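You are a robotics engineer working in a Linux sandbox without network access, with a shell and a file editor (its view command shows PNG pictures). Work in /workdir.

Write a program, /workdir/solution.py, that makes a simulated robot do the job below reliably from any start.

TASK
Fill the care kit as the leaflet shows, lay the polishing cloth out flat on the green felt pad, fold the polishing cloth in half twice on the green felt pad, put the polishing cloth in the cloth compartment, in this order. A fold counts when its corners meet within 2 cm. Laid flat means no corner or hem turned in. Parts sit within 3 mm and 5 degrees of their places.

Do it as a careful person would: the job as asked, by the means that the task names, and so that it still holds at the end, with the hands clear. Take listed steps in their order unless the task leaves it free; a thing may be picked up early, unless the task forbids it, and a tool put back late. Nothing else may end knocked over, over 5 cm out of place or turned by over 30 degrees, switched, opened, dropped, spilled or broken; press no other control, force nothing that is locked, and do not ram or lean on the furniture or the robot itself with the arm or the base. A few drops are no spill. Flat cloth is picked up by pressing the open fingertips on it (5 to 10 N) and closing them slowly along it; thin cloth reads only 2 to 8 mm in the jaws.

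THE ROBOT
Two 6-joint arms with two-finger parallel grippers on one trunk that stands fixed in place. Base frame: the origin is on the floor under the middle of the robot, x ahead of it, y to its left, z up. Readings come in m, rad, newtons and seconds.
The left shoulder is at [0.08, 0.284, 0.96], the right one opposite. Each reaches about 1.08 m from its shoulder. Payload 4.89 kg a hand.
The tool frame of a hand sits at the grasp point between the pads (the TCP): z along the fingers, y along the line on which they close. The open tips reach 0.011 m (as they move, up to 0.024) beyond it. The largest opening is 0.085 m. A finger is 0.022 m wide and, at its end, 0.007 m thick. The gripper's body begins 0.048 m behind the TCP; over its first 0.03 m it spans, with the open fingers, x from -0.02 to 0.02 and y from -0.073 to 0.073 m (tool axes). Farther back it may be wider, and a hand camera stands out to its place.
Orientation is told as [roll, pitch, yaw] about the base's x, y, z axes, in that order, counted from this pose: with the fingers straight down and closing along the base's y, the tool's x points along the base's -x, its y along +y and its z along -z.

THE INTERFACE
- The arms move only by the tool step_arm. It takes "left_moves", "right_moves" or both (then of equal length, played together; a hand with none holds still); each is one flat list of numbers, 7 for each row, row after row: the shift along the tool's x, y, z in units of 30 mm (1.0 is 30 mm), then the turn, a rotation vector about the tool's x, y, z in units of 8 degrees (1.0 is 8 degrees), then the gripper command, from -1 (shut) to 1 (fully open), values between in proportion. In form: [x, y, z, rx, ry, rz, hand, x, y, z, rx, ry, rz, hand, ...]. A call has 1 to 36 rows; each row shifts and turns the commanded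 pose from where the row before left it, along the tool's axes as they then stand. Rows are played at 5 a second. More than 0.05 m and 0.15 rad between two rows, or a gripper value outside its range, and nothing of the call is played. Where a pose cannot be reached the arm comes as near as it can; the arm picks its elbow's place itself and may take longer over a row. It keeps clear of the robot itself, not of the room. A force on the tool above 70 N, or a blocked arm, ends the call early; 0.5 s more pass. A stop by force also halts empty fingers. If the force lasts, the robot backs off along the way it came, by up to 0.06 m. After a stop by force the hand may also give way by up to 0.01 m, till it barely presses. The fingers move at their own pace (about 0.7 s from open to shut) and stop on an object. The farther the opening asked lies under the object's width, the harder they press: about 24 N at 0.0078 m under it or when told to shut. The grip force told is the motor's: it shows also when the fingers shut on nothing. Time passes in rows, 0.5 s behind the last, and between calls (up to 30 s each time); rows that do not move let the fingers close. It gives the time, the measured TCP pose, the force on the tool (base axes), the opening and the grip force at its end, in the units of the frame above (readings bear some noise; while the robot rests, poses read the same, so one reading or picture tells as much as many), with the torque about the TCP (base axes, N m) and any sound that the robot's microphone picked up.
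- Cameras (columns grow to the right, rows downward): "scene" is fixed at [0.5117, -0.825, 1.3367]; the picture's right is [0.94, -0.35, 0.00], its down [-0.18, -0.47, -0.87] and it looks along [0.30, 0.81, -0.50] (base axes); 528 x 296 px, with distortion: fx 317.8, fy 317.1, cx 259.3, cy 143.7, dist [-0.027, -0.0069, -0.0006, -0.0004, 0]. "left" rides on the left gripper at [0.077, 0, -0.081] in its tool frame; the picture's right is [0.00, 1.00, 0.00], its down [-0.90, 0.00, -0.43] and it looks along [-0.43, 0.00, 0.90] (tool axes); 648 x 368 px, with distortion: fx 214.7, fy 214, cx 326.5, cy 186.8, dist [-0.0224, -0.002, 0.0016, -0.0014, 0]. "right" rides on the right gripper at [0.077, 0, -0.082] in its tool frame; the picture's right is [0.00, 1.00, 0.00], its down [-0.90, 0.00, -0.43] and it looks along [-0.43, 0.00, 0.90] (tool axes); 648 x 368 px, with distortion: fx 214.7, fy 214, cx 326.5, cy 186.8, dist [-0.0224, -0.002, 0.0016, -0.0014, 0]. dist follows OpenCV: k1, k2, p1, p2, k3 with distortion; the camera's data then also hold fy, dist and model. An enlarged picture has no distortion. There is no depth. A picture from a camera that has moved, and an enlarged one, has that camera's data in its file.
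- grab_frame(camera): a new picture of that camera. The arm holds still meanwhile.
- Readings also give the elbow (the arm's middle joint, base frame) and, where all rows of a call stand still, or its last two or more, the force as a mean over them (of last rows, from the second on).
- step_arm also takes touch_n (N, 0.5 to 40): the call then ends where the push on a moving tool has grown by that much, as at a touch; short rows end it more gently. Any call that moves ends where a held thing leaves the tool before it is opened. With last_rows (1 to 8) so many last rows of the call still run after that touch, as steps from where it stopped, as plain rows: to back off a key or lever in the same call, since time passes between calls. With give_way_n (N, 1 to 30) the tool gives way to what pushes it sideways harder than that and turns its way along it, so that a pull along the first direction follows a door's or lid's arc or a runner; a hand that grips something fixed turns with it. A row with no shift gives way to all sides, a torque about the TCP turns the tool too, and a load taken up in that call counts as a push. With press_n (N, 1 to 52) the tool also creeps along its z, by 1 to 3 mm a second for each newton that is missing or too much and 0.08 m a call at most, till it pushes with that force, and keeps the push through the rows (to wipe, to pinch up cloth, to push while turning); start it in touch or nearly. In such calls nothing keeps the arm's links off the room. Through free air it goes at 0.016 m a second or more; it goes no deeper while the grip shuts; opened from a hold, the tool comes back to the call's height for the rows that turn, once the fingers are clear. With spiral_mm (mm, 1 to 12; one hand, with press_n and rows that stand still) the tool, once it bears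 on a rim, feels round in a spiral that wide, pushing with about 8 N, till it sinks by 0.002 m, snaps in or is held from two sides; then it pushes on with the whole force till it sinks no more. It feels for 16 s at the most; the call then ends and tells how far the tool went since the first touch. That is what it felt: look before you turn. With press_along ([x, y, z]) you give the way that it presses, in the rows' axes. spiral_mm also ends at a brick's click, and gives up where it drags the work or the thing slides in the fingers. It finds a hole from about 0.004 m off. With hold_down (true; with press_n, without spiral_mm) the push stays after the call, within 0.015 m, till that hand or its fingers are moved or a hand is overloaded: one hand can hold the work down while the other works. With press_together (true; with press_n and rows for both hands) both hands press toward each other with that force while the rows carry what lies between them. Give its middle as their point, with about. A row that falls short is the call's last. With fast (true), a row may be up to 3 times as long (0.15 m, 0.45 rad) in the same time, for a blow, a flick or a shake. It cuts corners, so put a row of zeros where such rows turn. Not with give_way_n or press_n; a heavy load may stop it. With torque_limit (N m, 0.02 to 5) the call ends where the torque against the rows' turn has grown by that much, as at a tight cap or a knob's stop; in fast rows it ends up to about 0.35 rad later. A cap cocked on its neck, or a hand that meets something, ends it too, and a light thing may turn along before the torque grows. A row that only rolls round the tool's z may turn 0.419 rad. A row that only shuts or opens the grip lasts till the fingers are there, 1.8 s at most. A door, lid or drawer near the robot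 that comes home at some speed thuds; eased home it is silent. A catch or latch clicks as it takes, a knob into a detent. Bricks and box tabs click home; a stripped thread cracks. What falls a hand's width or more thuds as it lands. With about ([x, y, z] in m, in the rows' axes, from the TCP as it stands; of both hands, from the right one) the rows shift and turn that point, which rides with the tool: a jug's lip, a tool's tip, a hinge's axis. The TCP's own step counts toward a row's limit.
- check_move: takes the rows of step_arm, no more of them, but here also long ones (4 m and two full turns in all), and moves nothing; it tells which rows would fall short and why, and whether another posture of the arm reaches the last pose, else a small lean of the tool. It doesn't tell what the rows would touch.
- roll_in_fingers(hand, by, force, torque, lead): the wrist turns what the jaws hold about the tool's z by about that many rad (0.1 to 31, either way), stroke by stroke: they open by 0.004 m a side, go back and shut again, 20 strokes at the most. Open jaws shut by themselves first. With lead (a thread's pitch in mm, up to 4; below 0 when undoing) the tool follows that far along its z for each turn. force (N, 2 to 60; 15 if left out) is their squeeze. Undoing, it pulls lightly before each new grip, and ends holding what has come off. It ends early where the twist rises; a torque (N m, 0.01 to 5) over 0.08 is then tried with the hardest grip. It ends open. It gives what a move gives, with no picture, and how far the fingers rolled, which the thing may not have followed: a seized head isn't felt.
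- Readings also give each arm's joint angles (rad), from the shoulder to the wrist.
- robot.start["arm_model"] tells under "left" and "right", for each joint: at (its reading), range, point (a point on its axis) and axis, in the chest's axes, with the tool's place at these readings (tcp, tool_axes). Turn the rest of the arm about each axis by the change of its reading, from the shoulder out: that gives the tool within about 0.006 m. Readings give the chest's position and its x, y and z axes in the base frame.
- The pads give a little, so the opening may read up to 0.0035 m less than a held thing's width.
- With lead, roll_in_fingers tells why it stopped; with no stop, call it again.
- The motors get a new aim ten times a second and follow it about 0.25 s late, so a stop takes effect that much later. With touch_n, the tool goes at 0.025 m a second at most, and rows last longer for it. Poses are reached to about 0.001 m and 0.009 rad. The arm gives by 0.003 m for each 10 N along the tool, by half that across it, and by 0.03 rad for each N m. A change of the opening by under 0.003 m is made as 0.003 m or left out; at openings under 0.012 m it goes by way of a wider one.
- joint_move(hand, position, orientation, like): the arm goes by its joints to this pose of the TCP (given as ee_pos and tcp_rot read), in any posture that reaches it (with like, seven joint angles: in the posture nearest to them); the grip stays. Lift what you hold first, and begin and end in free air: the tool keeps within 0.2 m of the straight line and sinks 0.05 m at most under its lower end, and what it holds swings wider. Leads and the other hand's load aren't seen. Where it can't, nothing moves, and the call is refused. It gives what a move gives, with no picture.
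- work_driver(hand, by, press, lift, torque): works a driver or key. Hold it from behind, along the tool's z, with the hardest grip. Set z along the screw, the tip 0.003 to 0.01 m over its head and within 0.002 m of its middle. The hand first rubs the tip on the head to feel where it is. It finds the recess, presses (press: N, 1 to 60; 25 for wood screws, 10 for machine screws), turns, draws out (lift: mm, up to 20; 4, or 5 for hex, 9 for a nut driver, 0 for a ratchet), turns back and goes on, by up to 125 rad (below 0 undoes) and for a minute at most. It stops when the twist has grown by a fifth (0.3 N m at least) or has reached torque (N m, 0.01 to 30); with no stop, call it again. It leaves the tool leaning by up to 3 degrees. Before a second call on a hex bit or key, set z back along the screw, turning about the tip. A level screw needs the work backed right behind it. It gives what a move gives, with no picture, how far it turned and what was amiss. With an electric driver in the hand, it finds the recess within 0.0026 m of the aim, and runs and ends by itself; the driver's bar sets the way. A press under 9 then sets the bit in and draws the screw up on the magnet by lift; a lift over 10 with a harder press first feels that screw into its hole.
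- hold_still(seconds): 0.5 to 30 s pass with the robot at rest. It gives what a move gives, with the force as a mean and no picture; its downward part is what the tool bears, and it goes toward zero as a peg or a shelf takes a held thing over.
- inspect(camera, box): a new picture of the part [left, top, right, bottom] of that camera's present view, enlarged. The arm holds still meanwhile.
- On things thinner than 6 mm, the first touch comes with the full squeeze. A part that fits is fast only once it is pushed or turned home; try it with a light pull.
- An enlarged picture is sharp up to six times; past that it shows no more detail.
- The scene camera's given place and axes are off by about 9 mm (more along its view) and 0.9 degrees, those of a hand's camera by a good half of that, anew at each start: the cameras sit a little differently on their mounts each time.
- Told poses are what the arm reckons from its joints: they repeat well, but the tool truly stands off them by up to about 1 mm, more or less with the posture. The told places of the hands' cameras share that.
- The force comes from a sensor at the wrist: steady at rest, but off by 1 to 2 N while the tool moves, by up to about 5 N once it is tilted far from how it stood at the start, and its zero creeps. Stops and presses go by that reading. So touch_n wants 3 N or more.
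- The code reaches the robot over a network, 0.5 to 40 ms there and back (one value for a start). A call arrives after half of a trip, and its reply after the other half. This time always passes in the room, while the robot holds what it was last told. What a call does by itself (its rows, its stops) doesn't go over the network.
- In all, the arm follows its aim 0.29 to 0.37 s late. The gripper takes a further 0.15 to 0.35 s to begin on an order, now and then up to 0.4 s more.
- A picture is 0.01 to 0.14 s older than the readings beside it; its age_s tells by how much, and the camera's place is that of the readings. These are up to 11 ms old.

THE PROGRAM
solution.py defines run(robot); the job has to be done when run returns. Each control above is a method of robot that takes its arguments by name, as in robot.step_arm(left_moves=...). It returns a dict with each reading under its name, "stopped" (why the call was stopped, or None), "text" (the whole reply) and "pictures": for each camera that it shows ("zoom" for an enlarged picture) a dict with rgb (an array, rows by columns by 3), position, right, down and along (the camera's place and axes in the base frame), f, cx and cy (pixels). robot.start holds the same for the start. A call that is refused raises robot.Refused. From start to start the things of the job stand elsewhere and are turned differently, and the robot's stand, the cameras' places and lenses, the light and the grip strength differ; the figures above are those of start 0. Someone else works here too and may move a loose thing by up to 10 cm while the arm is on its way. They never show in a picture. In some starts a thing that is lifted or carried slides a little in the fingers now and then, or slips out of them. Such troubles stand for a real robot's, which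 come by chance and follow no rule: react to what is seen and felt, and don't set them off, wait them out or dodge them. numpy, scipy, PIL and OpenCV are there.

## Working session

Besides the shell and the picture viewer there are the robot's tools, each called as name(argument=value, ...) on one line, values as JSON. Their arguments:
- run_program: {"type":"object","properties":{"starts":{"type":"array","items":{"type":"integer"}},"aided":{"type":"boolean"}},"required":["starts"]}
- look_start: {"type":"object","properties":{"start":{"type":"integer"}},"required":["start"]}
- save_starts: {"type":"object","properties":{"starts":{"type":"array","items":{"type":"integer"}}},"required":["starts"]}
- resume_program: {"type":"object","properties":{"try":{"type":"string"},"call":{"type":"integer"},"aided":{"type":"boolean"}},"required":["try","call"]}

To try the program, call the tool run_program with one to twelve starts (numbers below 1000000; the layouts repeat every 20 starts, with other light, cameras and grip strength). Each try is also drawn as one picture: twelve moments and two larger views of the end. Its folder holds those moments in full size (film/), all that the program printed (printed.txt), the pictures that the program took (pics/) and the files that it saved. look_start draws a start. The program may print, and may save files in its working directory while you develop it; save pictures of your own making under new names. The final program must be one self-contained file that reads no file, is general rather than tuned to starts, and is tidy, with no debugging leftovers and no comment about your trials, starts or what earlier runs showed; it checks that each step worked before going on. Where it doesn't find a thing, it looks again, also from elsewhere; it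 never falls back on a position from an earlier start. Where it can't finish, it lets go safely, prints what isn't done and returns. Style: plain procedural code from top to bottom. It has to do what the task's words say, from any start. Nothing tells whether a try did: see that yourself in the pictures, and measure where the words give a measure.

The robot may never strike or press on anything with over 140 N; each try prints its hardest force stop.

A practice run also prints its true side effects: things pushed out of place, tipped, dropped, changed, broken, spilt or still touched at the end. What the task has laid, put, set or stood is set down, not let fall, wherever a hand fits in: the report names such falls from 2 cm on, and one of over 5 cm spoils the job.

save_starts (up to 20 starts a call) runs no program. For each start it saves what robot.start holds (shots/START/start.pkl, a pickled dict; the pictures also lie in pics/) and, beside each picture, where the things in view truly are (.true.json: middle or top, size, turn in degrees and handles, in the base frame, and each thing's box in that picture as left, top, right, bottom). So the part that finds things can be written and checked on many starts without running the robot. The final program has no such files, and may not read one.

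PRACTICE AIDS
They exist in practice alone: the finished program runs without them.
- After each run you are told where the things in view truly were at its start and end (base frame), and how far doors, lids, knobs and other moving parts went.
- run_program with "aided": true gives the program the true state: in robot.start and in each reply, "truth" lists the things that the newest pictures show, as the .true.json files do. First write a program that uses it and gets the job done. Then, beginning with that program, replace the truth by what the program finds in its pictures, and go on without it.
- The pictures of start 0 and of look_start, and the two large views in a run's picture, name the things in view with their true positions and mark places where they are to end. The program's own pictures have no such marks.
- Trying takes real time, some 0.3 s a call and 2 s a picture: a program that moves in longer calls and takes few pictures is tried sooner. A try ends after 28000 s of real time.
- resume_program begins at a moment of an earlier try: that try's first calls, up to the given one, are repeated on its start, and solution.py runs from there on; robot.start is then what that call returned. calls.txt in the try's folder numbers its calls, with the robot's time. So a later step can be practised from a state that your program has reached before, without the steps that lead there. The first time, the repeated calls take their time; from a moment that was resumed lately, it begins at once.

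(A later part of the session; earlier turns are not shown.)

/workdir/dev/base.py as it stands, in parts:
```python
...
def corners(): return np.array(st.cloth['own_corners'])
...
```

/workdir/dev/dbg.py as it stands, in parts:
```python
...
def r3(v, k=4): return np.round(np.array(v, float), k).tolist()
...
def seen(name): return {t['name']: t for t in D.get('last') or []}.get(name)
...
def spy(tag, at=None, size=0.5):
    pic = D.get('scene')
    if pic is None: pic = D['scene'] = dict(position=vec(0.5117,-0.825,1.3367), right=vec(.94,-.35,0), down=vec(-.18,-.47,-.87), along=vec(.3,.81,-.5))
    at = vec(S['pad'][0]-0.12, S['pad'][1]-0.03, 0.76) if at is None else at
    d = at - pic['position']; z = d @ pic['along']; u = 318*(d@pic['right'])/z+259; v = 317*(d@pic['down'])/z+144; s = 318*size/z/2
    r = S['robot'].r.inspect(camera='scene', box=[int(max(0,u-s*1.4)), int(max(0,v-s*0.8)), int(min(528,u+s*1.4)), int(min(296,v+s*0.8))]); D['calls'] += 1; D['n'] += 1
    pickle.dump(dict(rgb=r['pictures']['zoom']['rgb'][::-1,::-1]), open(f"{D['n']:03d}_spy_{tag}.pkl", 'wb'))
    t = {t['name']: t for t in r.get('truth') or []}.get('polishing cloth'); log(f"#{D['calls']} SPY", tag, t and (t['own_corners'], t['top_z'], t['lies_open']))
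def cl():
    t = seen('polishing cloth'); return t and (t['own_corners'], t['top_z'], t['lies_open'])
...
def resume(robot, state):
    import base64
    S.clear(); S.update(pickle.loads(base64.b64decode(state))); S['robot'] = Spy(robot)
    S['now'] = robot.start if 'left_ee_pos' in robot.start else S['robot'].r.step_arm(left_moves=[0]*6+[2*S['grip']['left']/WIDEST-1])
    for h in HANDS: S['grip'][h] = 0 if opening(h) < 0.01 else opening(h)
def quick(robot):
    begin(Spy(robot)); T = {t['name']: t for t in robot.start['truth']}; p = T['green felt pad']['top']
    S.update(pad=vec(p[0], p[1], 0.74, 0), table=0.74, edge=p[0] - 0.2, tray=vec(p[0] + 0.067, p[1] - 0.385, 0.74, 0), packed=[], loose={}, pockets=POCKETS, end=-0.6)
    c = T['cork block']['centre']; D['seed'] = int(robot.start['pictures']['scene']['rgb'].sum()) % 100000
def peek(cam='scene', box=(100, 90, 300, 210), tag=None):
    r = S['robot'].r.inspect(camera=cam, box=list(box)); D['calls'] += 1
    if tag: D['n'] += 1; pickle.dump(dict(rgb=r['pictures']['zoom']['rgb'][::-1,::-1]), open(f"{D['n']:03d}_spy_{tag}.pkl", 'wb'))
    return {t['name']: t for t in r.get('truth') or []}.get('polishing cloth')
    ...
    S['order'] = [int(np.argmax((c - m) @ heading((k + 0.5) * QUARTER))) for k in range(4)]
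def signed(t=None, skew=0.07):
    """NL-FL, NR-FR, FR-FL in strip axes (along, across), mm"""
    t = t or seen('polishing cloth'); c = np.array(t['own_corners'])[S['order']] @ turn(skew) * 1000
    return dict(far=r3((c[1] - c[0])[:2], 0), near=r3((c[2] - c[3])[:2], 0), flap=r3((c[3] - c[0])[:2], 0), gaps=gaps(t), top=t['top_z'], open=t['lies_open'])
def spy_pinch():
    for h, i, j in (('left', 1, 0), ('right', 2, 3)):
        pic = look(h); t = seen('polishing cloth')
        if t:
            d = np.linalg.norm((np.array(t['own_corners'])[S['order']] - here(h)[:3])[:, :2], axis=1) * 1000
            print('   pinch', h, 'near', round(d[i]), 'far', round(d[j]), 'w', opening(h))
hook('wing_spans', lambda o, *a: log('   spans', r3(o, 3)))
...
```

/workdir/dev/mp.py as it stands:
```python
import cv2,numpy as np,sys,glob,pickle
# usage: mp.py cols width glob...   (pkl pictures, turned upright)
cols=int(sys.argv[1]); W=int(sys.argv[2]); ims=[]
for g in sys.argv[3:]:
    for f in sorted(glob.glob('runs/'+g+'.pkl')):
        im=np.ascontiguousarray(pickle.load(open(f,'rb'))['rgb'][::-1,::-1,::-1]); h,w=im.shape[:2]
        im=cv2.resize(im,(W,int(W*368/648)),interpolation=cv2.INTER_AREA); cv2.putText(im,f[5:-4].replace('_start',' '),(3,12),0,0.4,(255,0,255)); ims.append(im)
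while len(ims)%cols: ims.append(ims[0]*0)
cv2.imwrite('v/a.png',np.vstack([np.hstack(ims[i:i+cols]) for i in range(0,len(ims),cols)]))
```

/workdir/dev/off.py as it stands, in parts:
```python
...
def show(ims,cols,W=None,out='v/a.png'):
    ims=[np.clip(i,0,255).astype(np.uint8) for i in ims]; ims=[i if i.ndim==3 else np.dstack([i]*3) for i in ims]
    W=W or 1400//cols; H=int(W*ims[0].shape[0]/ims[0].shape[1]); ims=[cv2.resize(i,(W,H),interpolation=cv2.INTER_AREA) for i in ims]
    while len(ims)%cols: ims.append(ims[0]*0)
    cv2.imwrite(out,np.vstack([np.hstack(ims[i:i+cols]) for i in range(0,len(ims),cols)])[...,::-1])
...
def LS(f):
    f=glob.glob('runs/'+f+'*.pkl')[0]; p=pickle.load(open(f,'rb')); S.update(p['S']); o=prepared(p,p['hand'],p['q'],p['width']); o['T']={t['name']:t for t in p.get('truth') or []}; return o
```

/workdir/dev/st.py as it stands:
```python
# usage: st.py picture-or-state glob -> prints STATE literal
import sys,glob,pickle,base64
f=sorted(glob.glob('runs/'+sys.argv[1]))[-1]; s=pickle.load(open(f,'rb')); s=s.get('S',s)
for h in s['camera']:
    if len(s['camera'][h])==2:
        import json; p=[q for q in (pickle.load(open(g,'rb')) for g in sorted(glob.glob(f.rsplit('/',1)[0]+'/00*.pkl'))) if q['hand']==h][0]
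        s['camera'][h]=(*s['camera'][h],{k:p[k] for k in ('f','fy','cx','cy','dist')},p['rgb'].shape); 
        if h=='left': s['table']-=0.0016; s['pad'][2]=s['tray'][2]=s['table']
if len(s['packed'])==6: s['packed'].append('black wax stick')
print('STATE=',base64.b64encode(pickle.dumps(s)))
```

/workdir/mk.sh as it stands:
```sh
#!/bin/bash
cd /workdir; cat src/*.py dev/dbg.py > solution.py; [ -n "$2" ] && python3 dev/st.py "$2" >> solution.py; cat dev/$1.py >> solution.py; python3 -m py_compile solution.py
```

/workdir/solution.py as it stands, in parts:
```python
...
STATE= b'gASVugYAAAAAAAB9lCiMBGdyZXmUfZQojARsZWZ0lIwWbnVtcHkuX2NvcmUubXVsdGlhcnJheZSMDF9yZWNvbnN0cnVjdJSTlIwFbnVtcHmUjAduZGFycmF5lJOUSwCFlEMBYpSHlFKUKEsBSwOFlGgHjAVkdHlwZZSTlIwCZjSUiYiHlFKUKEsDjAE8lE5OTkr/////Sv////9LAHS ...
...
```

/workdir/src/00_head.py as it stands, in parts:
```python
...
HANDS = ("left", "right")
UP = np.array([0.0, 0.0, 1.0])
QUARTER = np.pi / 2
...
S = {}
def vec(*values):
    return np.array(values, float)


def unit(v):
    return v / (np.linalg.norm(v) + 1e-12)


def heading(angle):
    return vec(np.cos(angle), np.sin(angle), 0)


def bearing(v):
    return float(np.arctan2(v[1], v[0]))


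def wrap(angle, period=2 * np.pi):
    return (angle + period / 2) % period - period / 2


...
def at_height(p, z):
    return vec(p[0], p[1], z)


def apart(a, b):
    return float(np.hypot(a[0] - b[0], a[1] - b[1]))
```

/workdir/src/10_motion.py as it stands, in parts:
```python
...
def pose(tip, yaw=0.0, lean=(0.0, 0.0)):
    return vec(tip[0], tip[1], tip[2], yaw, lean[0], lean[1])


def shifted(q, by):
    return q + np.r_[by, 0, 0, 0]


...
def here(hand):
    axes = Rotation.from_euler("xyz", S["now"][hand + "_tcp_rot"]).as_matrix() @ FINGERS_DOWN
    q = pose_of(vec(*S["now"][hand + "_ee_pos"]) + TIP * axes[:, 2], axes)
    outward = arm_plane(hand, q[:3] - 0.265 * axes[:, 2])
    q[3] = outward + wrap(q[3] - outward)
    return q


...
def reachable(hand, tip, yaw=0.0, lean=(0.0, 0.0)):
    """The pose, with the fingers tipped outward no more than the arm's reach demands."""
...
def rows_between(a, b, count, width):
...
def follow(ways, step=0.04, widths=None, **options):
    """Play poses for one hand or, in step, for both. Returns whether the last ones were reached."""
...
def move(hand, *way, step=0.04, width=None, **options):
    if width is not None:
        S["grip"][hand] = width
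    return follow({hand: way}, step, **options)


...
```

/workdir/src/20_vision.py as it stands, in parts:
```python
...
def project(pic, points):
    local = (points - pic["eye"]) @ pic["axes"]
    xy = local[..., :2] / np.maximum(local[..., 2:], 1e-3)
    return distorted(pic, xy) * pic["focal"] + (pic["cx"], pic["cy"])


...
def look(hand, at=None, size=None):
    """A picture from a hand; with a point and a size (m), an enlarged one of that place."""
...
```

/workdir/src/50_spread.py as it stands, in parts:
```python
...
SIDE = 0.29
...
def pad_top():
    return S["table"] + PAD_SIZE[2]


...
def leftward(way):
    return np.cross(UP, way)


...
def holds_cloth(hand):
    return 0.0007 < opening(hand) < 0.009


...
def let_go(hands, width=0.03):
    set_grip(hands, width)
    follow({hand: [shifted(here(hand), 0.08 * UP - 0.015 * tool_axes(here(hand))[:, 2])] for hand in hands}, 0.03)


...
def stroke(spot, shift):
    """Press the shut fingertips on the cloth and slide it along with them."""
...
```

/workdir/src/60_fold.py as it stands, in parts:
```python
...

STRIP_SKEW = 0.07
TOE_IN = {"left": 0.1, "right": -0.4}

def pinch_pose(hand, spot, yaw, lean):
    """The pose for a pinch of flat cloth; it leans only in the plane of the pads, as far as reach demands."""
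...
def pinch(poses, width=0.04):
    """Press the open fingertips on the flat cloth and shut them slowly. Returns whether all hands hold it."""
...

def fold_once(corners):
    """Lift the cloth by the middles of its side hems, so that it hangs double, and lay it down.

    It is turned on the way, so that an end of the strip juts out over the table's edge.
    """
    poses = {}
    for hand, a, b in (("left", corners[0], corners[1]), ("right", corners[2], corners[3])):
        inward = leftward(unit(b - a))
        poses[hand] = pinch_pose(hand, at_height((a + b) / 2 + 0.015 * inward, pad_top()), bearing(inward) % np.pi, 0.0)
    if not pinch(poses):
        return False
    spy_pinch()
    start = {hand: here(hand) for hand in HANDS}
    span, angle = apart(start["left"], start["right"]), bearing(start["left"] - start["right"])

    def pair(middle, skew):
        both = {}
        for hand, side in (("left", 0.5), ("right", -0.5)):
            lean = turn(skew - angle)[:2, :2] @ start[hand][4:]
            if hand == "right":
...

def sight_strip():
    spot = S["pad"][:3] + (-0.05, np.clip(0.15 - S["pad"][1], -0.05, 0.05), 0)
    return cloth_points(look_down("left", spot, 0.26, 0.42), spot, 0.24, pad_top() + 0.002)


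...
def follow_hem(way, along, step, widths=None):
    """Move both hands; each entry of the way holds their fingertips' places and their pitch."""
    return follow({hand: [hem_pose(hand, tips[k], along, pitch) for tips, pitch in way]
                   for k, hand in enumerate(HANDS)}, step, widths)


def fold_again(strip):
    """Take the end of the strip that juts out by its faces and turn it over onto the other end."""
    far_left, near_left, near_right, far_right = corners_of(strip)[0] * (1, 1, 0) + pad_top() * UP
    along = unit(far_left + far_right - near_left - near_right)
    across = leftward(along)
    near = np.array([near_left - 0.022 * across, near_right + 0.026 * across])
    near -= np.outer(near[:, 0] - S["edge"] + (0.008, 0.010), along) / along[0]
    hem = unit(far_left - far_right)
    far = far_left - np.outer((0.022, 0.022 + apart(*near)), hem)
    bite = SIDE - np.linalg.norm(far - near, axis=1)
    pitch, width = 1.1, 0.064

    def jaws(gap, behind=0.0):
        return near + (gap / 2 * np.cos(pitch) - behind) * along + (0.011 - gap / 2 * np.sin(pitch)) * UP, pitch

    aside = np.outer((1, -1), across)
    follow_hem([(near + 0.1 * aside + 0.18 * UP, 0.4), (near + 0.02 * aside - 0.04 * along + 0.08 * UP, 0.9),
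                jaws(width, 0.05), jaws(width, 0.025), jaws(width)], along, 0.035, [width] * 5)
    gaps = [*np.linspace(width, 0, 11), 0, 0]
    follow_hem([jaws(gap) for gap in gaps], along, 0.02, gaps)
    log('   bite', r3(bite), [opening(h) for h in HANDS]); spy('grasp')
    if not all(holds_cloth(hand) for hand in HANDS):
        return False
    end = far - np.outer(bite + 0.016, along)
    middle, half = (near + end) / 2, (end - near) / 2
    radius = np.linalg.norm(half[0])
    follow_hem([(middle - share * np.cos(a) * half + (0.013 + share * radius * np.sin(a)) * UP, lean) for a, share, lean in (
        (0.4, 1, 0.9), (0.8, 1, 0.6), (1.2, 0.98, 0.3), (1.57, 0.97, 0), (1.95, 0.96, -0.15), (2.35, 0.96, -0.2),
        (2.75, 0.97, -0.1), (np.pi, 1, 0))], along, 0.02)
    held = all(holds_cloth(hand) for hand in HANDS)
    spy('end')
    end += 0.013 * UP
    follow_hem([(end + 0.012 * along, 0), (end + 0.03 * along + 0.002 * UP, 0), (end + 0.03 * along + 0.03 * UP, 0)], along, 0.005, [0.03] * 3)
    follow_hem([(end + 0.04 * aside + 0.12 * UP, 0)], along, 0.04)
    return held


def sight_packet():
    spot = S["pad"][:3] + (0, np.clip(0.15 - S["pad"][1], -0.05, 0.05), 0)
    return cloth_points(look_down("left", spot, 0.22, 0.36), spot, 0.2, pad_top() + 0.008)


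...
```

View /workdir/v/a.png

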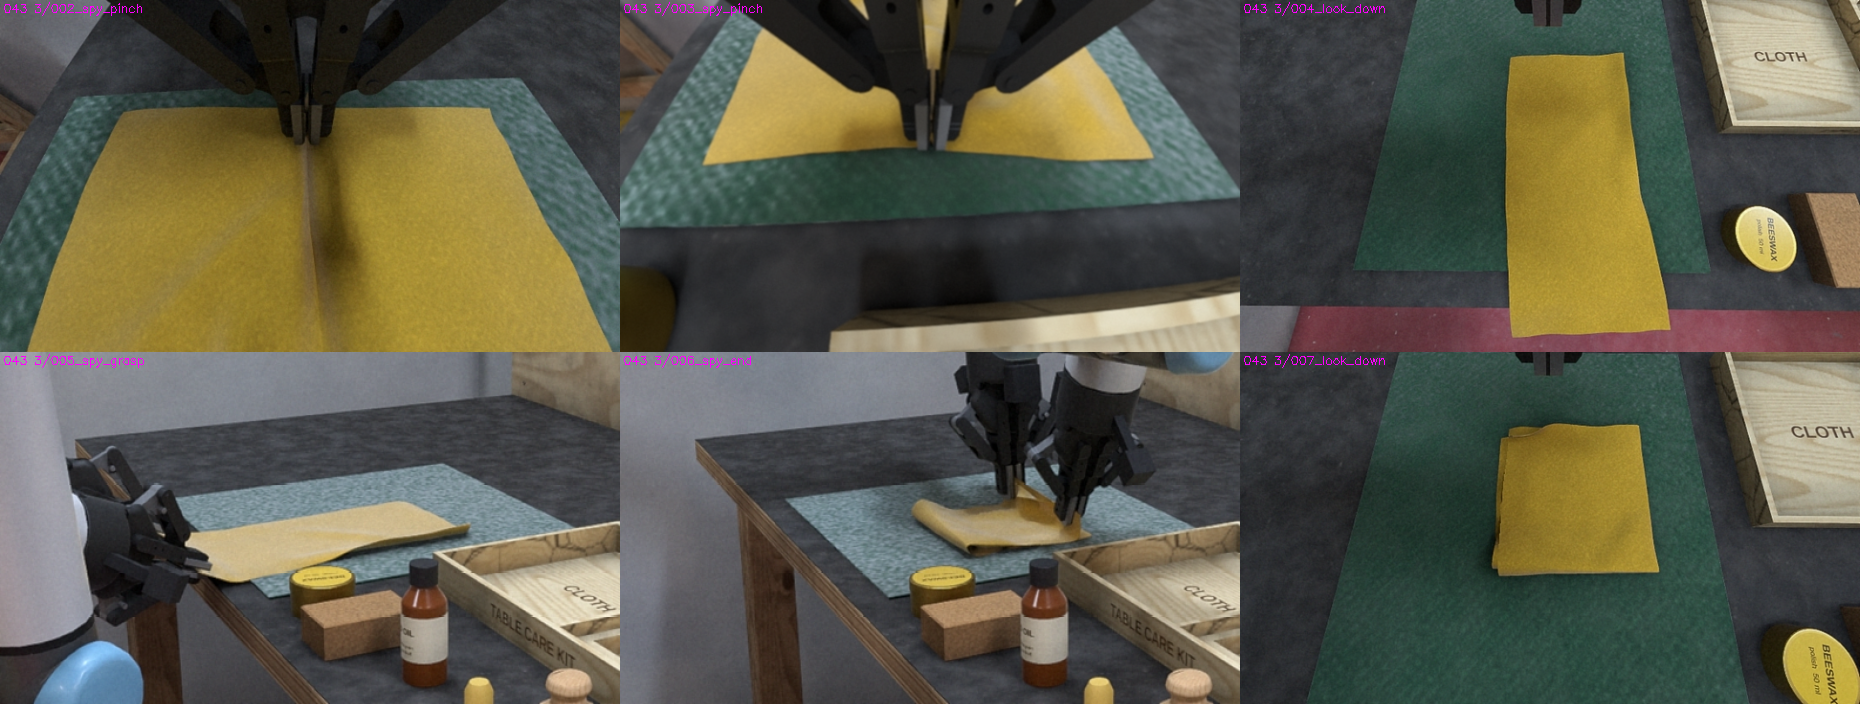

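```bash
cd /workdir && cat > /tmp/t.py <<'EOF'
exec(open('/workdir/dev/off.py').read())
ims=[]
for d in ('040_start3','040_start14','040_start11','039_start1','039_start19','039_start14'):
    fs=sorted(glob.glob(f'runs/{d}/*.pkl')); k=[i for i,f in enumerate(fs) if 'spy_pinch' in f][0]
    for f in (fs[k-1],fs[k+1]):
        p=LS(f[5:-4]); c=np.array(p['T']['polishing cloth']['own_corners']); fr=c[np.argmax(c@vec(1,-1,0))]
        uv=project(p,fr+vec(-0.02,0.02,0)); s=int(0.05*p['focal'][0]/np.linalg.norm(fr-p['eye'])*1.0)
        im=cv2.getRectSubPix(p['rgb'],(2*s,2*s),tuple(map(float,uv)))[::-1,::-1]
        im=cv2.resize(im,(300,300),interpolation=cv2.INTER_CUBIC); cv2.putText(im,f'{d} {fr[2]}',(3,12),0,0.45,(255,0,255)); ims.append(im)
show(ims,4,330)
EOF
python3 /tmp/t.py; grep -h "lay_corner" -B3 -A3 runs/040_start{3,14,11}/log.txt | cut -c1-170
```

```text
   spans [0.201, 0.18]
#31 t=70.0 draw_onto_pad/drag l q=[0.9009, 0.1731, 0.759, -1.8134, 0.0682, 0.2633] F=[-0.1, 0.2, 0.2] w=0.0014  
#32 t=76.3 draw_onto_pad/drag l q=[0.9125, 0.048, 0.7555, -2.1565, 0.1284, 0.0494] F=[-0.5, 0.2, -0.4] w=0.0014  
#33 t=80.3 spread_cloth/lay_corner_down l q=[0.9326, 0.028, 0.8297, -2.1624, 0.2419, -0.0036] F=[-0.1, 0.4, -0.9] w=0.0317  
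#34 t=84.5 smoothed_corners/look_down l q=[0.7943, 0.1648, 1.0392, -0.0, -0.003, 0.002] F=[-0.3, 0.2, -0.3] w=0.0  
#35 PIC 012_look_down left
   cloth ([[0.94, 0.297, 0.744], [0.928, 0.015, 0.756], [0.652, 0.041, 0.744], [0.65, 0.32, 0.744]], 0.757, 0.91) [277, 279, 283, 291, 385, 413]
--
   spans [0.201, 0.175]
#31 t=67.8 draw_onto_pad/drag l q=[0.9021, 0.1231, 0.7593, -1.816, 0.0736, 0.2661] F=[0.0, 0.7, 0.5] w=0.0015  
#32 t=74.1 draw_onto_pad/drag l q=[0.9136, -0.0019, 0.7546, -2.1599, 0.2013, 0.0129] F=[0.1, 0.2, 0.2] w=0.0015  
#33 t=78.2 spread_cloth/lay_corner_down l q=[0.933, -0.0221, 0.8298, -2.1598, 0.321, -0.0546] F=[0.3, 0.2, -1.1] w=0.0316  
#34 t=82.5 smoothed_corners/look_down l q=[0.7941, 0.1165, 1.0387, -0.002, 0.002, 0.005] F=[-0.1, 0.1, -0.1] w=0.0  
#35 PIC 012_look_down left
   cloth ([[0.949, 0.239, 0.744], [0.927, -0.039, 0.758], [0.652, -0.006, 0.744], [0.664, 0.275, 0.744]], 0.758, 0.91) [277, 279, 281, 287, 385, 410]
--
   spans [0.202, 0.162]
#32 t=70.6 draw_onto_pad/drag l q=[0.902, 0.2235, 0.7604, -1.8124, 0.0689, 0.2673] F=[0.6, 1.7, 0.5] w=0.0016  
#33 t=76.8 draw_onto_pad/drag l q=[0.9127, 0.0991, 0.756, -2.1569, 0.0564, 0.0886] F=[-0.1, 2.7, 2.5] w=0.0016  
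#34 t=80.8 spread_cloth/lay_corner_down l q=[0.9323, 0.0788, 0.8295, -2.156, 0.1737, 0.0425] F=[-0.3, 0.6, -0.9] w=0.0316  
#35 t=84.8 smoothed_corners/look_down l q=[0.7956, 0.2166, 1.04, 0.002, -0.003, -0.004] F=[0.0, 0.1, -0.3] w=0.0  
#36 PIC 012_look_down left
   cloth ([[0.929, 0.349, 0.744], [0.929, 0.063, 0.746], [0.652, 0.098, 0.75], [0.646, 0.363, 0.744]], 0.765, 0.89) [265, 279, 283, 286, 374, 412]
```

View /workdir/v/a.png

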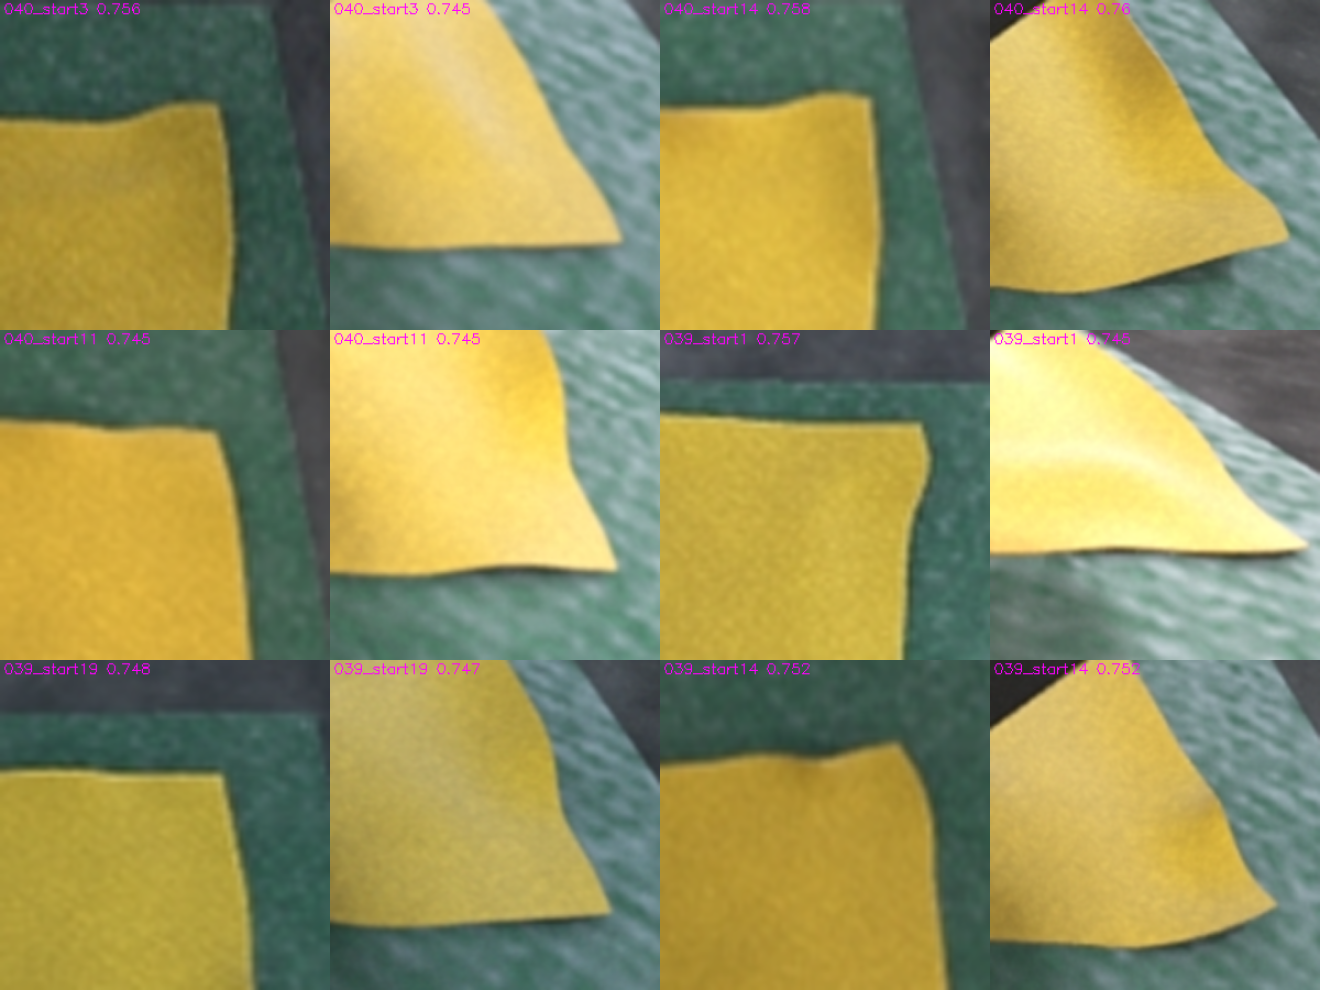

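```bash
cd /workdir && cat > dev/r_w.py <<'EOF'
def close(c):
    move('left', reachable('left', at_height(c, 0.78) + vec(0.0, 0.035, 0), -QUARTER), width=0.085)
    look('left', c + vec(-0.015, 0.015, 0), 0.1); print(cl())
def run(robot):
    resume(robot, STATE)
    c = vec(0.928, 0.015, 0.75)
    move('left', reachable('left', at_height(c, 0.85), -QUARTER), width=0.085)
    close(c); spy('a', c, 0.12)
    for d in (0.012, 0.03):
        q = reachable('left', at_height(c, pad_top()) + d * heading(2.356), -QUARTER)
        move('left', shifted(q, 0.03 * UP), width=0); move('left', shifted(q, -0.008 * UP), step=0.004, touch_n=8)
        move('left', shifted(q, 0.04 * UP)); print(peek()['own_corners'])
    close(c)
    stroke(c + 0.04 * heading(2.356), 0.015 * heading(-0.785)); close(c); spy('a', c, 0.12)
EOF
./mk.sh r_w '040_start3/flat.state'
```

```text
(no output)
```

resume_program(try="040_start3", call=43, aided=true)

```text
start 3: the program ran to its end; ended at 126 s after 21 calls; force stops 0; side effects: none; picture: runs/044_start3/film.png
truly, at the start (base frame, m): cork block middle [0.653, -0.134, 0.755], turned -90.0 degrees; wax tin middle [0.653, -0.056, 0.756], turned 169.0 degrees; wax brush middle [0.694, -0.377, 0.77], turned 8.0 degrees; oil bottle middle [0.668, -0.221, 0.786], turned -110.0 degrees; yellow wax stick middle [0.636, -0.363, 0.771], turned -131.0 degrees; red wax stick middle [0.735, -0.537, 0.771], turned -172.0 degrees; black wax stick middle [0.673, -0.459, 0.771], turned -133.0 degrees; polishing cloth middle [0.787, 0.511, 0.757], its own corners [[0.694, 0.546, 0.741], [0.695, 0.467, 0.749], [0.872, 0.515, 0.741], [0.86, 0.607, 0.743]], 28% lying open; green felt pad top [0.795, 0.165, 0.743], turned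 -90.0 degrees; cloth compartment top [0.862, -0.15, 0.746], turned -90.0 degrees; care kit tray middle [0.862, -0.22, 0.757], turned -90.0 degrees
truly, at the end (base frame, m): cork block middle [0.653, -0.134, 0.755], turned -90.0 degrees; wax tin middle [0.653, -0.056, 0.756], turned 169.0 degrees; wax brush middle [0.694, -0.377, 0.77], turned 8.0 degrees; oil bottle middle [0.668, -0.221, 0.786], turned -110.0 degrees; yellow wax stick middle [0.636, -0.363, 0.771], turned -131.0 degrees; red wax stick middle [0.735, -0.537, 0.771], turned -172.0 degrees; black wax stick middle [0.673, -0.459, 0.771], turned -133.0 degrees; polishing cloth middle [0.797, 0.161, 0.744], its own corners [[0.943, 0.292, 0.744], [0.938, 0.007, 0.745], [0.653, 0.025, 0.744], [0.655, 0.311, 0.744]], 95% lying open; green felt pad top [0.795, 0.165, 0.743], turned -90.0 degrees; cloth compartment top [0.862, -0.15, 0.746], turned -90.0 degrees; care kit tray middle [0.862, -0.22, 0.757], turned -90.0 degrees; leaflet middle [1.102, -0.262, 0.873], turned -83.0 degrees
([[0.94, 0.297, 0.744], [0.928, 0.015, 0.756], [0.652, 0.027, 0.744], [0.65, 0.32, 0.744]], 0.756, 0.93)
[[0.94, 0.297, 0.744], [0.928, 0.013, 0.746], [0.652, 0.027, 0.744], [0.65, 0.32, 0.744]]
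[[0.94, 0.297, 0.744], [0.929, 0.013, 0.745], [0.652, 0.027, 0.744], [0.65, 0.32, 0.744]]
([[0.94, 0.297, 0.744], [0.929, 0.013, 0.745], [0.652, 0.027, 0.744], [0.65, 0.32, 0.744]], 0.755, 0.93)
([[0.943, 0.292, 0.744], [0.938, 0.007, 0.745], [0.653, 0.025, 0.744], [0.655, 0.311, 0.744]], 0.753, 0.95)
```

```bash
cd /workdir; d=$(ls -d runs/* | tail -1); echo $d; python3 dev/mp.py 3 620 "${d#runs/}/00*"
```

```text
runs/044_start3
```

View /workdir/v/a.png

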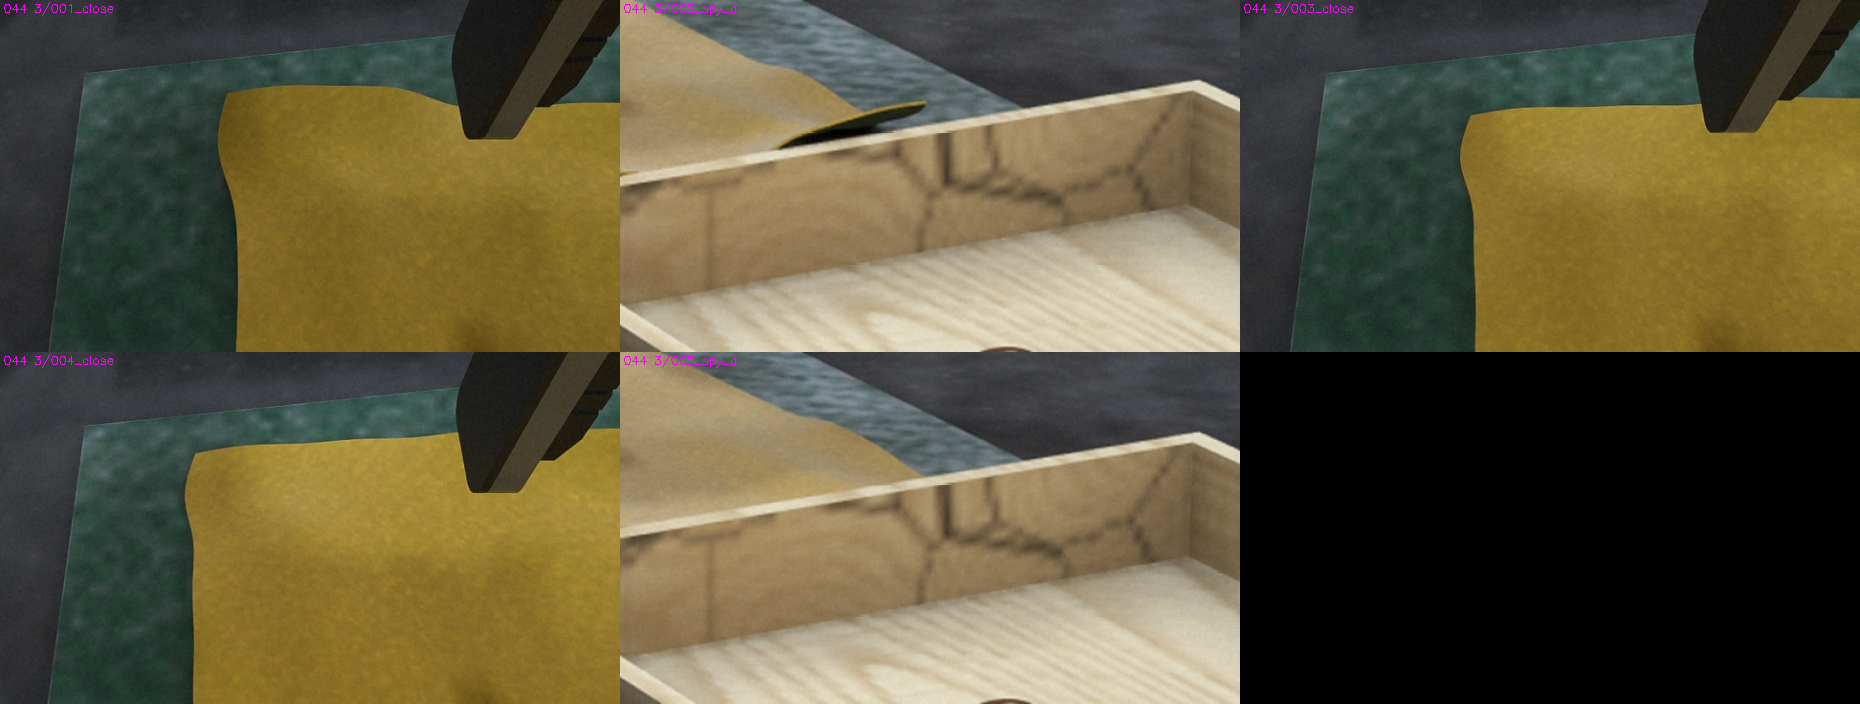

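```bash
cd /workdir && cat > dev/r_chk.py <<'EOF'
def chk(*targets):
    rows = {h: [] for h in HANDS}; last = {h: here(h) for h in HANDS}
    for t in targets:
        for h in HANDS:
            rows[h] += rows_between(last[h], t[h], 4, 0); last[h] = t[h]
    t = S['robot'].r.check_move(**{h + '_moves': sum(rows[h], []) for h in HANDS})['text']
    return 'MEET' if 'meet' in t else 'ok' if 'every row' in t else t[:70]
def both(x, y, skew, lr, z=0.744, span=0.26):
    a = heading(skew); m = vec(x, y, z)
    return dict(right=pinch_pose('right', m - span / 2 * a, skew, lr), left=pinch_pose('left', m + span / 2 * a, skew, 0))
def run(robot):
    quick(robot)
    follow({'left': [pose((0.85, 0.35, 0.95), 0)], 'right': [pose((0.6, -0.1, 0.95), 0)]}, widths=[0])
    print(chk(both(0.75, 0.15, 0, 0, span=0.1)))
    for x, y in ((0.845, 0.215), (0.845, 0.165), (0.795, 0.215), (0.795, 0.065), (0.71, 0.235), (0.71, 0.0), (0.76, 0.235), (0.76, 0.06)):
        for skew in (-0.2, 0, 0.15):
            print(x, y, skew, [chk(both(x, y, skew, lr)) for lr in (0, 0.1, 0.2, 0.3)], r3([np.linalg.norm(q[4:]) for q in both(x, y, skew, 0).values()], 2))
EOF
./mk.sh r_chk
```

```text
(no output)
```

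run_program(starts=[3], aided=true)

```text
start 3: the program ran to its end; ended at 5 s after 98 calls; force stops 0; side effects: none; picture: runs/045_start3/film.png
truly, at the start (base frame, m): cork block middle [0.653, -0.134, 0.755], turned -90.0 degrees; wax tin middle [0.653, -0.056, 0.756], turned 169.0 degrees; wax brush middle [0.694, -0.377, 0.77], turned 8.0 degrees; oil bottle middle [0.668, -0.221, 0.786], turned -110.0 degrees; yellow wax stick middle [0.636, -0.363, 0.771], turned -131.0 degrees; red wax stick middle [0.735, -0.537, 0.771], turned -172.0 degrees; black wax stick middle [0.673, -0.459, 0.771], turned -133.0 degrees; polishing cloth middle [0.787, 0.511, 0.757], its own corners [[0.694, 0.546, 0.741], [0.695, 0.467, 0.749], [0.872, 0.515, 0.741], [0.86, 0.607, 0.743]], 28% lying open; green felt pad top [0.795, 0.165, 0.743], turned -90.0 degrees; cloth compartment top [0.862, -0.15, 0.746], turned -90.0 degrees; care kit tray middle [0.862, -0.22, 0.757], turned -90.0 degrees
truly, at the end (base frame, m): cork block middle [0.653, -0.134, 0.755], turned -90.0 degrees; wax tin middle [0.653, -0.056, 0.756], turned 169.0 degrees; wax brush middle [0.694, -0.377, 0.77], turned 8.0 degrees; oil bottle middle [0.668, -0.221, 0.786], turned -110.0 degrees; yellow wax stick middle [0.636, -0.363, 0.771], turned -131.0 degrees; red wax stick middle [0.735, -0.537, 0.771], turned -172.0 degrees; black wax stick middle [0.673, -0.459, 0.771], turned -133.0 degrees; polishing cloth middle [0.787, 0.511, 0.757], its own corners [[0.694, 0.546, 0.741], [0.695, 0.467, 0.749], [0.872, 0.515, 0.741], [0.86, 0.607, 0.743]], 28% lying open; green felt pad top [0.795, 0.165, 0.743], turned -90.0 degrees; cloth compartment top [0.862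, -0.15, 0.746], turned -90.0 degrees; care kit tray middle [0.862, -0.22, 0.757], turned -90.0 degrees
MEET
0.845 0.215 -0.2 ['ok', 'ok', 'ok', 'ok'] [0.15, 0.12]
0.845 0.215 0 ['ok', 'ok', 'ok', 'ok'] [0.0, 0.12]
0.845 0.215 0.15 ['ok', 'ok', 'ok', 'ok'] [0.0, 0.09]
0.845 0.165 -0.2 ['ok', 'ok', 'ok', 'ok'] [0.0, 0.18]
0.845 0.165 0 ['ok', 'ok', 'ok', 'ok'] [0.0, 0.18]
0.845 0.165 0.15 ['ok', 'ok', 'ok', 'ok'] [0.0, 0.15]
0.795 0.215 -0.2 ['ok', 'ok', 'ok', 'ok'] [0.0, 0.0]
0.795 0.215 0 ['ok', 'ok', 'ok', 'ok'] [0.0, 0.0]
0.795 0.215 0.15 ['ok', 'ok', 'ok', 'ok'] [0.0, 0.0]
0.795 0.065 -0.2 ['ok', 'ok', 'ok', 'ok'] [0.0, 0.15]
0.795 0.065 0 ['ok', 'ok', 'ok', 'ok'] [0.0, 0.12]
0.795 0.065 0.15 ['ok', 'ok', 'ok', 'ok'] [0.0, 0.09]
0.71 0.235 -0.2 ['ok', 'ok', 'ok', 'ok'] [0.0, 0.0]
0.71 0.235 0 ['ok', 'ok', 'ok', 'ok'] [0.0, 0.0]
0.71 0.235 0.15 ['ok', 'ok', 'ok', 'ok'] [0.0, 0.0]
0.71 0.0 -0.2 ['ok', 'ok', 'ok', 'ok'] [0.0, 0.0]
0.71 0.0 0 ['ok', 'ok', 'ok', 'ok'] [0.0, 0.0]
0.71 0.0 0.15 ['ok', 'ok', 'ok', 'ok'] [0.0, 0.0]
0.76 0.235 -0.2 ['ok', 'ok', 'ok', 'ok'] [0.0, 0.0]
0.76 0.235 0 ['ok', 'ok', 'ok', 'ok'] [0.0, 0.0]
0.76 0.235 0.15 ['ok', 'ok', 'ok', 'ok'] [0.0, 0.0]
0.76 0.06 -0.2 ['ok', 'ok', 'ok', 'ok'] [0.0, 0.03]
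0.76 0.06 0 ['ok', 'ok', 'ok', 'ok'] [0.0, 0.0]
0.76 0.06 0.15 ['ok', 'ok', 'ok', 'ok'] [0.0, 0.0]
```

```bash
cd /workdir && python3 - <<'EOF'
s=open('src/60_fold.py').read()
s=s.replace("STRIP_SKEW = 0.07\n","")
a=s.index('def fold_once'); b=s.index('def sight_strip')
s=s[:a]+'''def strip_middle():
    """The y of the folded cloth's middle: on the pad, and where both arms reach it."""
    return np.clip(0.13, S["pad"][1] - 0.075, S["pad"][1] + 0.075)


def fold_once(corners):
    """Lift the cloth by the middles of its near and far hems, so that it hangs double, and lay it down.

    The strip is then drawn toward the robot till its end juts out over the table's edge.
    """
    poses = {}
    for hand, a, b, lean in (("left", corners[3], corners[0], 0.0), ("right", corners[1], corners[2], 0.1)):
        inward = leftward(unit(b - a))
        spot = at_height((a + b) / 2 + 0.015 * inward, pad_top())
        poses[hand] = pinch_pose(hand, spot, wrap(bearing(inward), np.pi), lean)
    if not pinch(poses):
        return False
    spy_pinch()
    start = {hand: here(hand) for hand in HANDS}
    span, skew = apart(start["left"], start["right"]), bearing(start["left"] - start["right"])
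    first = (start["left"] + start["right"])[:3] / 2

    def carry(way, step):
        return follow({hand: [reachable(hand, middle + side * span * heading(angle), start[hand][3] + angle - skew,
                                        start[hand][4:]) for middle, angle in way]
                       for hand, side in (("left", 0.5), ("right", -0.5))}, step)

    last = vec(S["pad"][0] - 0.025, strip_middle() - 0.074, pad_top())
    left = vec(0, 1, 0)
    carry([(first + 0.08 * UP, skew), (first + 0.15 * UP, skew), (last + 0.17 * left + 0.17 * UP, 0)], 0.02)
    carry([(last + behind * left + height * UP, 0)
           for behind, height in ((0.17, 0.135), (0.14, 0.125), (0.08, 0.08), (0, 0.01))], 0.015)
    print(signed(peek()))
    carry([(vec(S["edge"] - 0.012 + span / 2, last[1], pad_top() + 0.01), 0)], 0.012)
    held = all(holds_cloth(hand) for hand in HANDS)
    let_go(HANDS)
    return held


'''+s[b:]
s=s.replace('''spot = S["pad"][:3] + (-0.05, np.clip(0.15 - S["pad"][1], -0.05, 0.05), 0)''','''spot = vec(S["pad"][0] - 0.05, strip_middle(), S["table"])''')
s=s.replace('''spot = S["pad"][:3] + (0, np.clip(0.15 - S["pad"][1], -0.05, 0.05), 0)''','''spot = vec(S["pad"][0], strip_middle(), S["table"])''')
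s=s.replace("bite = SIDE - np","bite = SIDE + 0.003 - np").replace("bite + 0.016","bite + 0.019").replace("(0.013 + share","(0.019 + share")
s=s.replace('''    end += 0.013 * UP
    follow_hem([(end + 0.012 * along, 0), (end + 0.03 * along + 0.002 * UP, 0),''','''    end += 0.016 * UP
    follow_hem([(end + 0.012 * along + 0.003 * UP, 0), (end + 0.03 * along, 0),''')
open('src/60_fold.py','w').write(s)
s=open('dev/dbg.py').read().replace('skew=0.07','skew=0.0')
s=s.replace('''far=r3((c[1] - c[0])[:2], 0), near=r3((c[2] - c[3])[:2], 0), flap=r3((c[3] - c[0])[:2], 0)''','''far=r3(c[0] - c[3], 0), near=r3(c[1] - c[2], 0), flap=r3(((c[1] + c[2]) - (c[0] + c[3])) / 2, 0)''')
s=s.replace("(('left', 1, 0), ('right', 2, 3))","(('left', 0, 3), ('right', 1, 2))").replace("'near', round(d[i]), 'far', round(d[j])","'top', round(d[i]), 'bottom', round(d[j])").replace("pic = look(h); t = seen('polishing cloth')","t = peek() if h == 'left' else t")
open('dev/dbg.py','w').write(s)
EOF
./mk.sh r_f '040_start3/flat.state'
```

```text
(no output)
```

resume_program(try="040_start3", call=43, aided=true)

```text
start 3: the program ran to its end; ended at 153 s after 26 calls; force stops 0; side effects: none; picture: runs/046_start3/film.png
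truly, at the start (base frame, m): cork block middle [0.653, -0.134, 0.755], turned -90.0 degrees; wax tin middle [0.653, -0.056, 0.756], turned 169.0 degrees; wax brush middle [0.694, -0.377, 0.77], turned 8.0 degrees; oil bottle middle [0.668, -0.221, 0.786], turned -110.0 degrees; yellow wax stick middle [0.636, -0.363, 0.771], turned -131.0 degrees; red wax stick middle [0.735, -0.537, 0.771], turned -172.0 degrees; black wax stick middle [0.673, -0.459, 0.771], turned -133.0 degrees; polishing cloth middle [0.787, 0.511, 0.757], its own corners [[0.694, 0.546, 0.741], [0.695, 0.467, 0.749], [0.872, 0.515, 0.741], [0.86, 0.607, 0.743]], 28% lying open; green felt pad top [0.795, 0.165, 0.743], turned -90.0 degrees; cloth compartment top [0.862, -0.15, 0.746], turned -90.0 degrees; care kit tray middle [0.862, -0.22, 0.757], turned -90.0 degrees
truly, at the end (base frame, m): cork block middle [0.653, -0.134, 0.755], turned -90.0 degrees; wax tin middle [0.653, -0.056, 0.756], turned 169.0 degrees; wax brush middle [0.694, -0.377, 0.77], turned 8.0 degrees; oil bottle middle [0.668, -0.221, 0.786], turned -110.0 degrees; yellow wax stick middle [0.636, -0.363, 0.771], turned -131.0 degrees; red wax stick middle [0.735, -0.537, 0.771], turned -172.0 degrees; black wax stick middle [0.673, -0.459, 0.771], turned -133.0 degrees; polishing cloth middle [0.785, 0.102, 0.746], its own corners [[0.843, 0.171, 0.745], [0.85, 0.162, 0.744], [0.853, 0.169, 0.748], [0.872, 0.164, 0.744]], 28% lying open; green felt pad top [0.795, 0.165, 0.743], turned -90.0 degrees; cloth compartment top [0.862, -0.15, 0.746], turned -90.0 degrees; care kit tray middle [0.862, -0.22, 0.757], turned -90.0 degrees
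   pinch left top 128 bottom 129 w 0.0022
   pinch right top 131 bottom 134 w 0.0022
{'far': [-5.0, 11.0, 0.0], 'near': [-6.0, -2.0, 0.0], 'flap': [-294.0, 2.0, 0.0], 'gaps': [6, 12, 289, 294, 295, 300], 'top': 0.766, 'open': 0.47}
fold1 True
{'far': [-6.0, 11.0, 0.0], 'near': [-12.0, 0.0, 2.0], 'flap': [-288.0, 16.0, -18.0], 'gaps': [12, 13, 280, 286, 292, 298], 'top': 0.759, 'open': 0.48}
fold2 True
{'far': [-7.0, 9.0, 1.0], 'near': [19.0, -5.0, -4.0], 'flap': [16.0, 0.0, 2.0], 'gaps': [9, 11, 11, 20, 22, 30], 'top': 0.769, 'open': 0.28}
153.4 197
```

```bash
cd /workdir; d=$(ls -d runs/* | tail -1); echo $d; cut -c1-150 $d/log.txt | tail -n +9; python3 dev/mp.py 2 620 "${d#runs/}/00[2-9]*"
```

```text
runs/046_start3
#6 t=109.7 fold_once/pinch l q=[0.921, 0.1551, 0.7449, -0.009, 0.003, -0.0] F=[1.3, -1.9, 6.0] w=0.0022  
#6 t=109.7 fold_once/pinch r q=[0.6696, 0.1742, 0.7455, 0.0179, 0.099, -0.0002] F=[1.4, 0.4, 7.1] w=0.0022  
#8 t=113.0 fold_once/carry l q=[0.8952, 0.2264, 0.908, 0.068, 0.002, 0.0001] F=[0.0, 0.0, -0.7] w=0.0022  
#8 t=113.0 fold_once/carry r q=[0.6429, 0.2261, 0.9071, 0.0888, 0.0991, 0.0038] F=[0.1, -0.8, 0.0] w=0.0022  
#9 t=117.6 fold_once/carry l q=[0.8955, 0.0557, 0.7523, 0.0659, 0.0196, -0.0077] F=[0.3, 0.4, 0.4] w=0.0022  
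#9 t=117.6 fold_once/carry r q=[0.6438, 0.0546, 0.7529, 0.0972, 0.1021, -0.0061] F=[-0.4, 0.0, 0.4] w=0.0022  
#11 t=119.5 fold_once/carry l q=[0.8323, 0.056, 0.7525, 0.065, 0.0053, -0.0047] F=[0.0, -0.3, 0.4] w=0.0022  
#11 t=119.5 fold_once/carry r q=[0.5806, 0.0561, 0.7521, 0.0975, 0.0966, -0.0016] F=[0.5, -0.5, 0.1] w=0.0022  
#12 t=121.3 let_go/set_grip l q=[0.8328, 0.0559, 0.7516, 0.065, 0.0053, -0.0047] F=[-0.2, 0.0, 0.1] w=0.0299  
#12 t=121.3 let_go/set_grip r q=[0.5806, 0.0561, 0.7522, 0.0885, 0.0965, -0.0014] F=[0.7, -0.1, 0.2] w=0.0299  
#13 t=122.8 fold_once/let_go l q=[0.8328, 0.0561, 0.8464, 0.065, 0.0053, -0.0047] F=[-0.8, -0.2, -0.9] w=0.0299  
#13 t=122.8 fold_once/let_go r q=[0.579, 0.0551, 0.847, 0.0885, 0.0965, -0.0014] F=[-0.2, -0.4, -0.1] w=0.0299  
#14 t=125.8 park r q=[0.5937, -0.3345, 0.9882, 0.004, 0.002, 0.009] F=[0.2, 0.0, 0.0] w=0.0299  
#15 t=127.2 sight_strip/look_down l q=[0.7484, 0.1293, 0.9987, 0.003, -0.003, -0.0] F=[-0.6, 0.2, -0.2] w=0.0  
#16 PIC 002_look_down left
   cloth ([[0.856, 0.172, 0.744], [0.862, 0.161, 0.744], [0.577, 0.182, 0.725], [0.565, 0.182, 0.727]], 0.759, 0.48) [12, 13, 280, 286, 292, 298]
STATE strip 16
   corners [[0.854, 0.172], [0.596, 0.187], [0.596, 0.038], [0.852, 0.036]] blunt 0.023 area 0.451
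#17 t=133.3 fold_again/follow_hem l q=[0.5995, 0.1651, 0.7245, -1.6663, 1.0945, -0.1546] F=[0.7, -1.1, -0.3] w=0.0641  
#17 t=133.3 fold_again/follow_hem r q=[0.597, 0.0626, 0.7227, 1.784, 1.0437, 0.4491] F=[-0.9, -0.1, -0.8] w=0.0641  
#18 t=136.5 fold_again/follow_hem l q=[0.5836, 0.1653, 0.7529, -1.6659, 1.0892, -0.1647] F=[0.3, -1.1, -0.2] w=0.0022  
#18 t=136.5 fold_again/follow_hem r q=[0.5823, 0.0644, 0.7538, 1.7908, 1.0476, 0.4571] F=[-0.9, -0.7, -1.4] w=0.0072  
   bite [0.0239, 0.0234] [0.0022, 0.0072]
#19 SPY grasp ([[0.848, 0.17, 0.744], [0.855, 0.162, 0.744], [0.569, 0.178, 0.761], [0.557, 0.178, 0.767]], 0.77, 0.49)
#20 t=142.0 fold_again/follow_hem l q=[0.8112, 0.1514, 0.7612, -1.6063, -0.0086, -0.1028] F=[-0.5, -0.7, 0.8] w=0.0022  
#20 t=142.0 fold_again/follow_hem r q=[0.8096, 0.0504, 0.7605, 1.5368, 0.01, 0.4049] F=[0.1, 0.6, 0.2] w=0.0068  
#21 SPY end ([[0.842, 0.171, 0.747], [0.85, 0.162, 0.744], [0.812, 0.163, 0.779], [0.812, 0.163, 0.79]], 0.79, 0.24)
#22 t=145.5 fold_again/follow_hem l q=[0.8398, 0.1506, 0.7874, -1.5989, -0.0008, -0.098] F=[-0.4, -0.3, -0.7] w=0.0299  
#22 t=145.5 fold_again/follow_hem r q=[0.8392, 0.0492, 0.7868, 1.5382, 0.0169, 0.4007] F=[0.3, 0.5, -0.6] w=0.0299  
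#23 t=146.7 fold_again/follow_hem l q=[0.8118, 0.1922, 0.8777, -1.6069, -0.0015, -0.096] F=[-0.5, 0.1, -1.0] w=0.0299  
#23 t=146.7 fold_again/follow_hem r q=[0.8083, 0.0113, 0.8776, 1.536, 0.0137, 0.3948] F=[0.7, 0.3, -0.6] w=0.0299  
#24 t=150.2 park r q=[0.5932, -0.3355, 0.9891, -0.003, 0.0, 0.0] F=[0.0, 0.3, 0.2] w=0.0299  
#25 t=153.4 sight_packet/look_down l q=[0.8025, 0.1303, 0.9594, 0.005, 0.003, -0.005] F=[-0.6, -0.5, -0.4] w=0.0  
#26 PIC 005_look_down left
   cloth ([[0.843, 0.171, 0.745], [0.85, 0.162, 0.744], [0.853, 0.169, 0.748], [0.872, 0.164, 0.744]], 0.769, 0.28) [9, 11, 11, 20, 22, 30]
STATE packet 26
```

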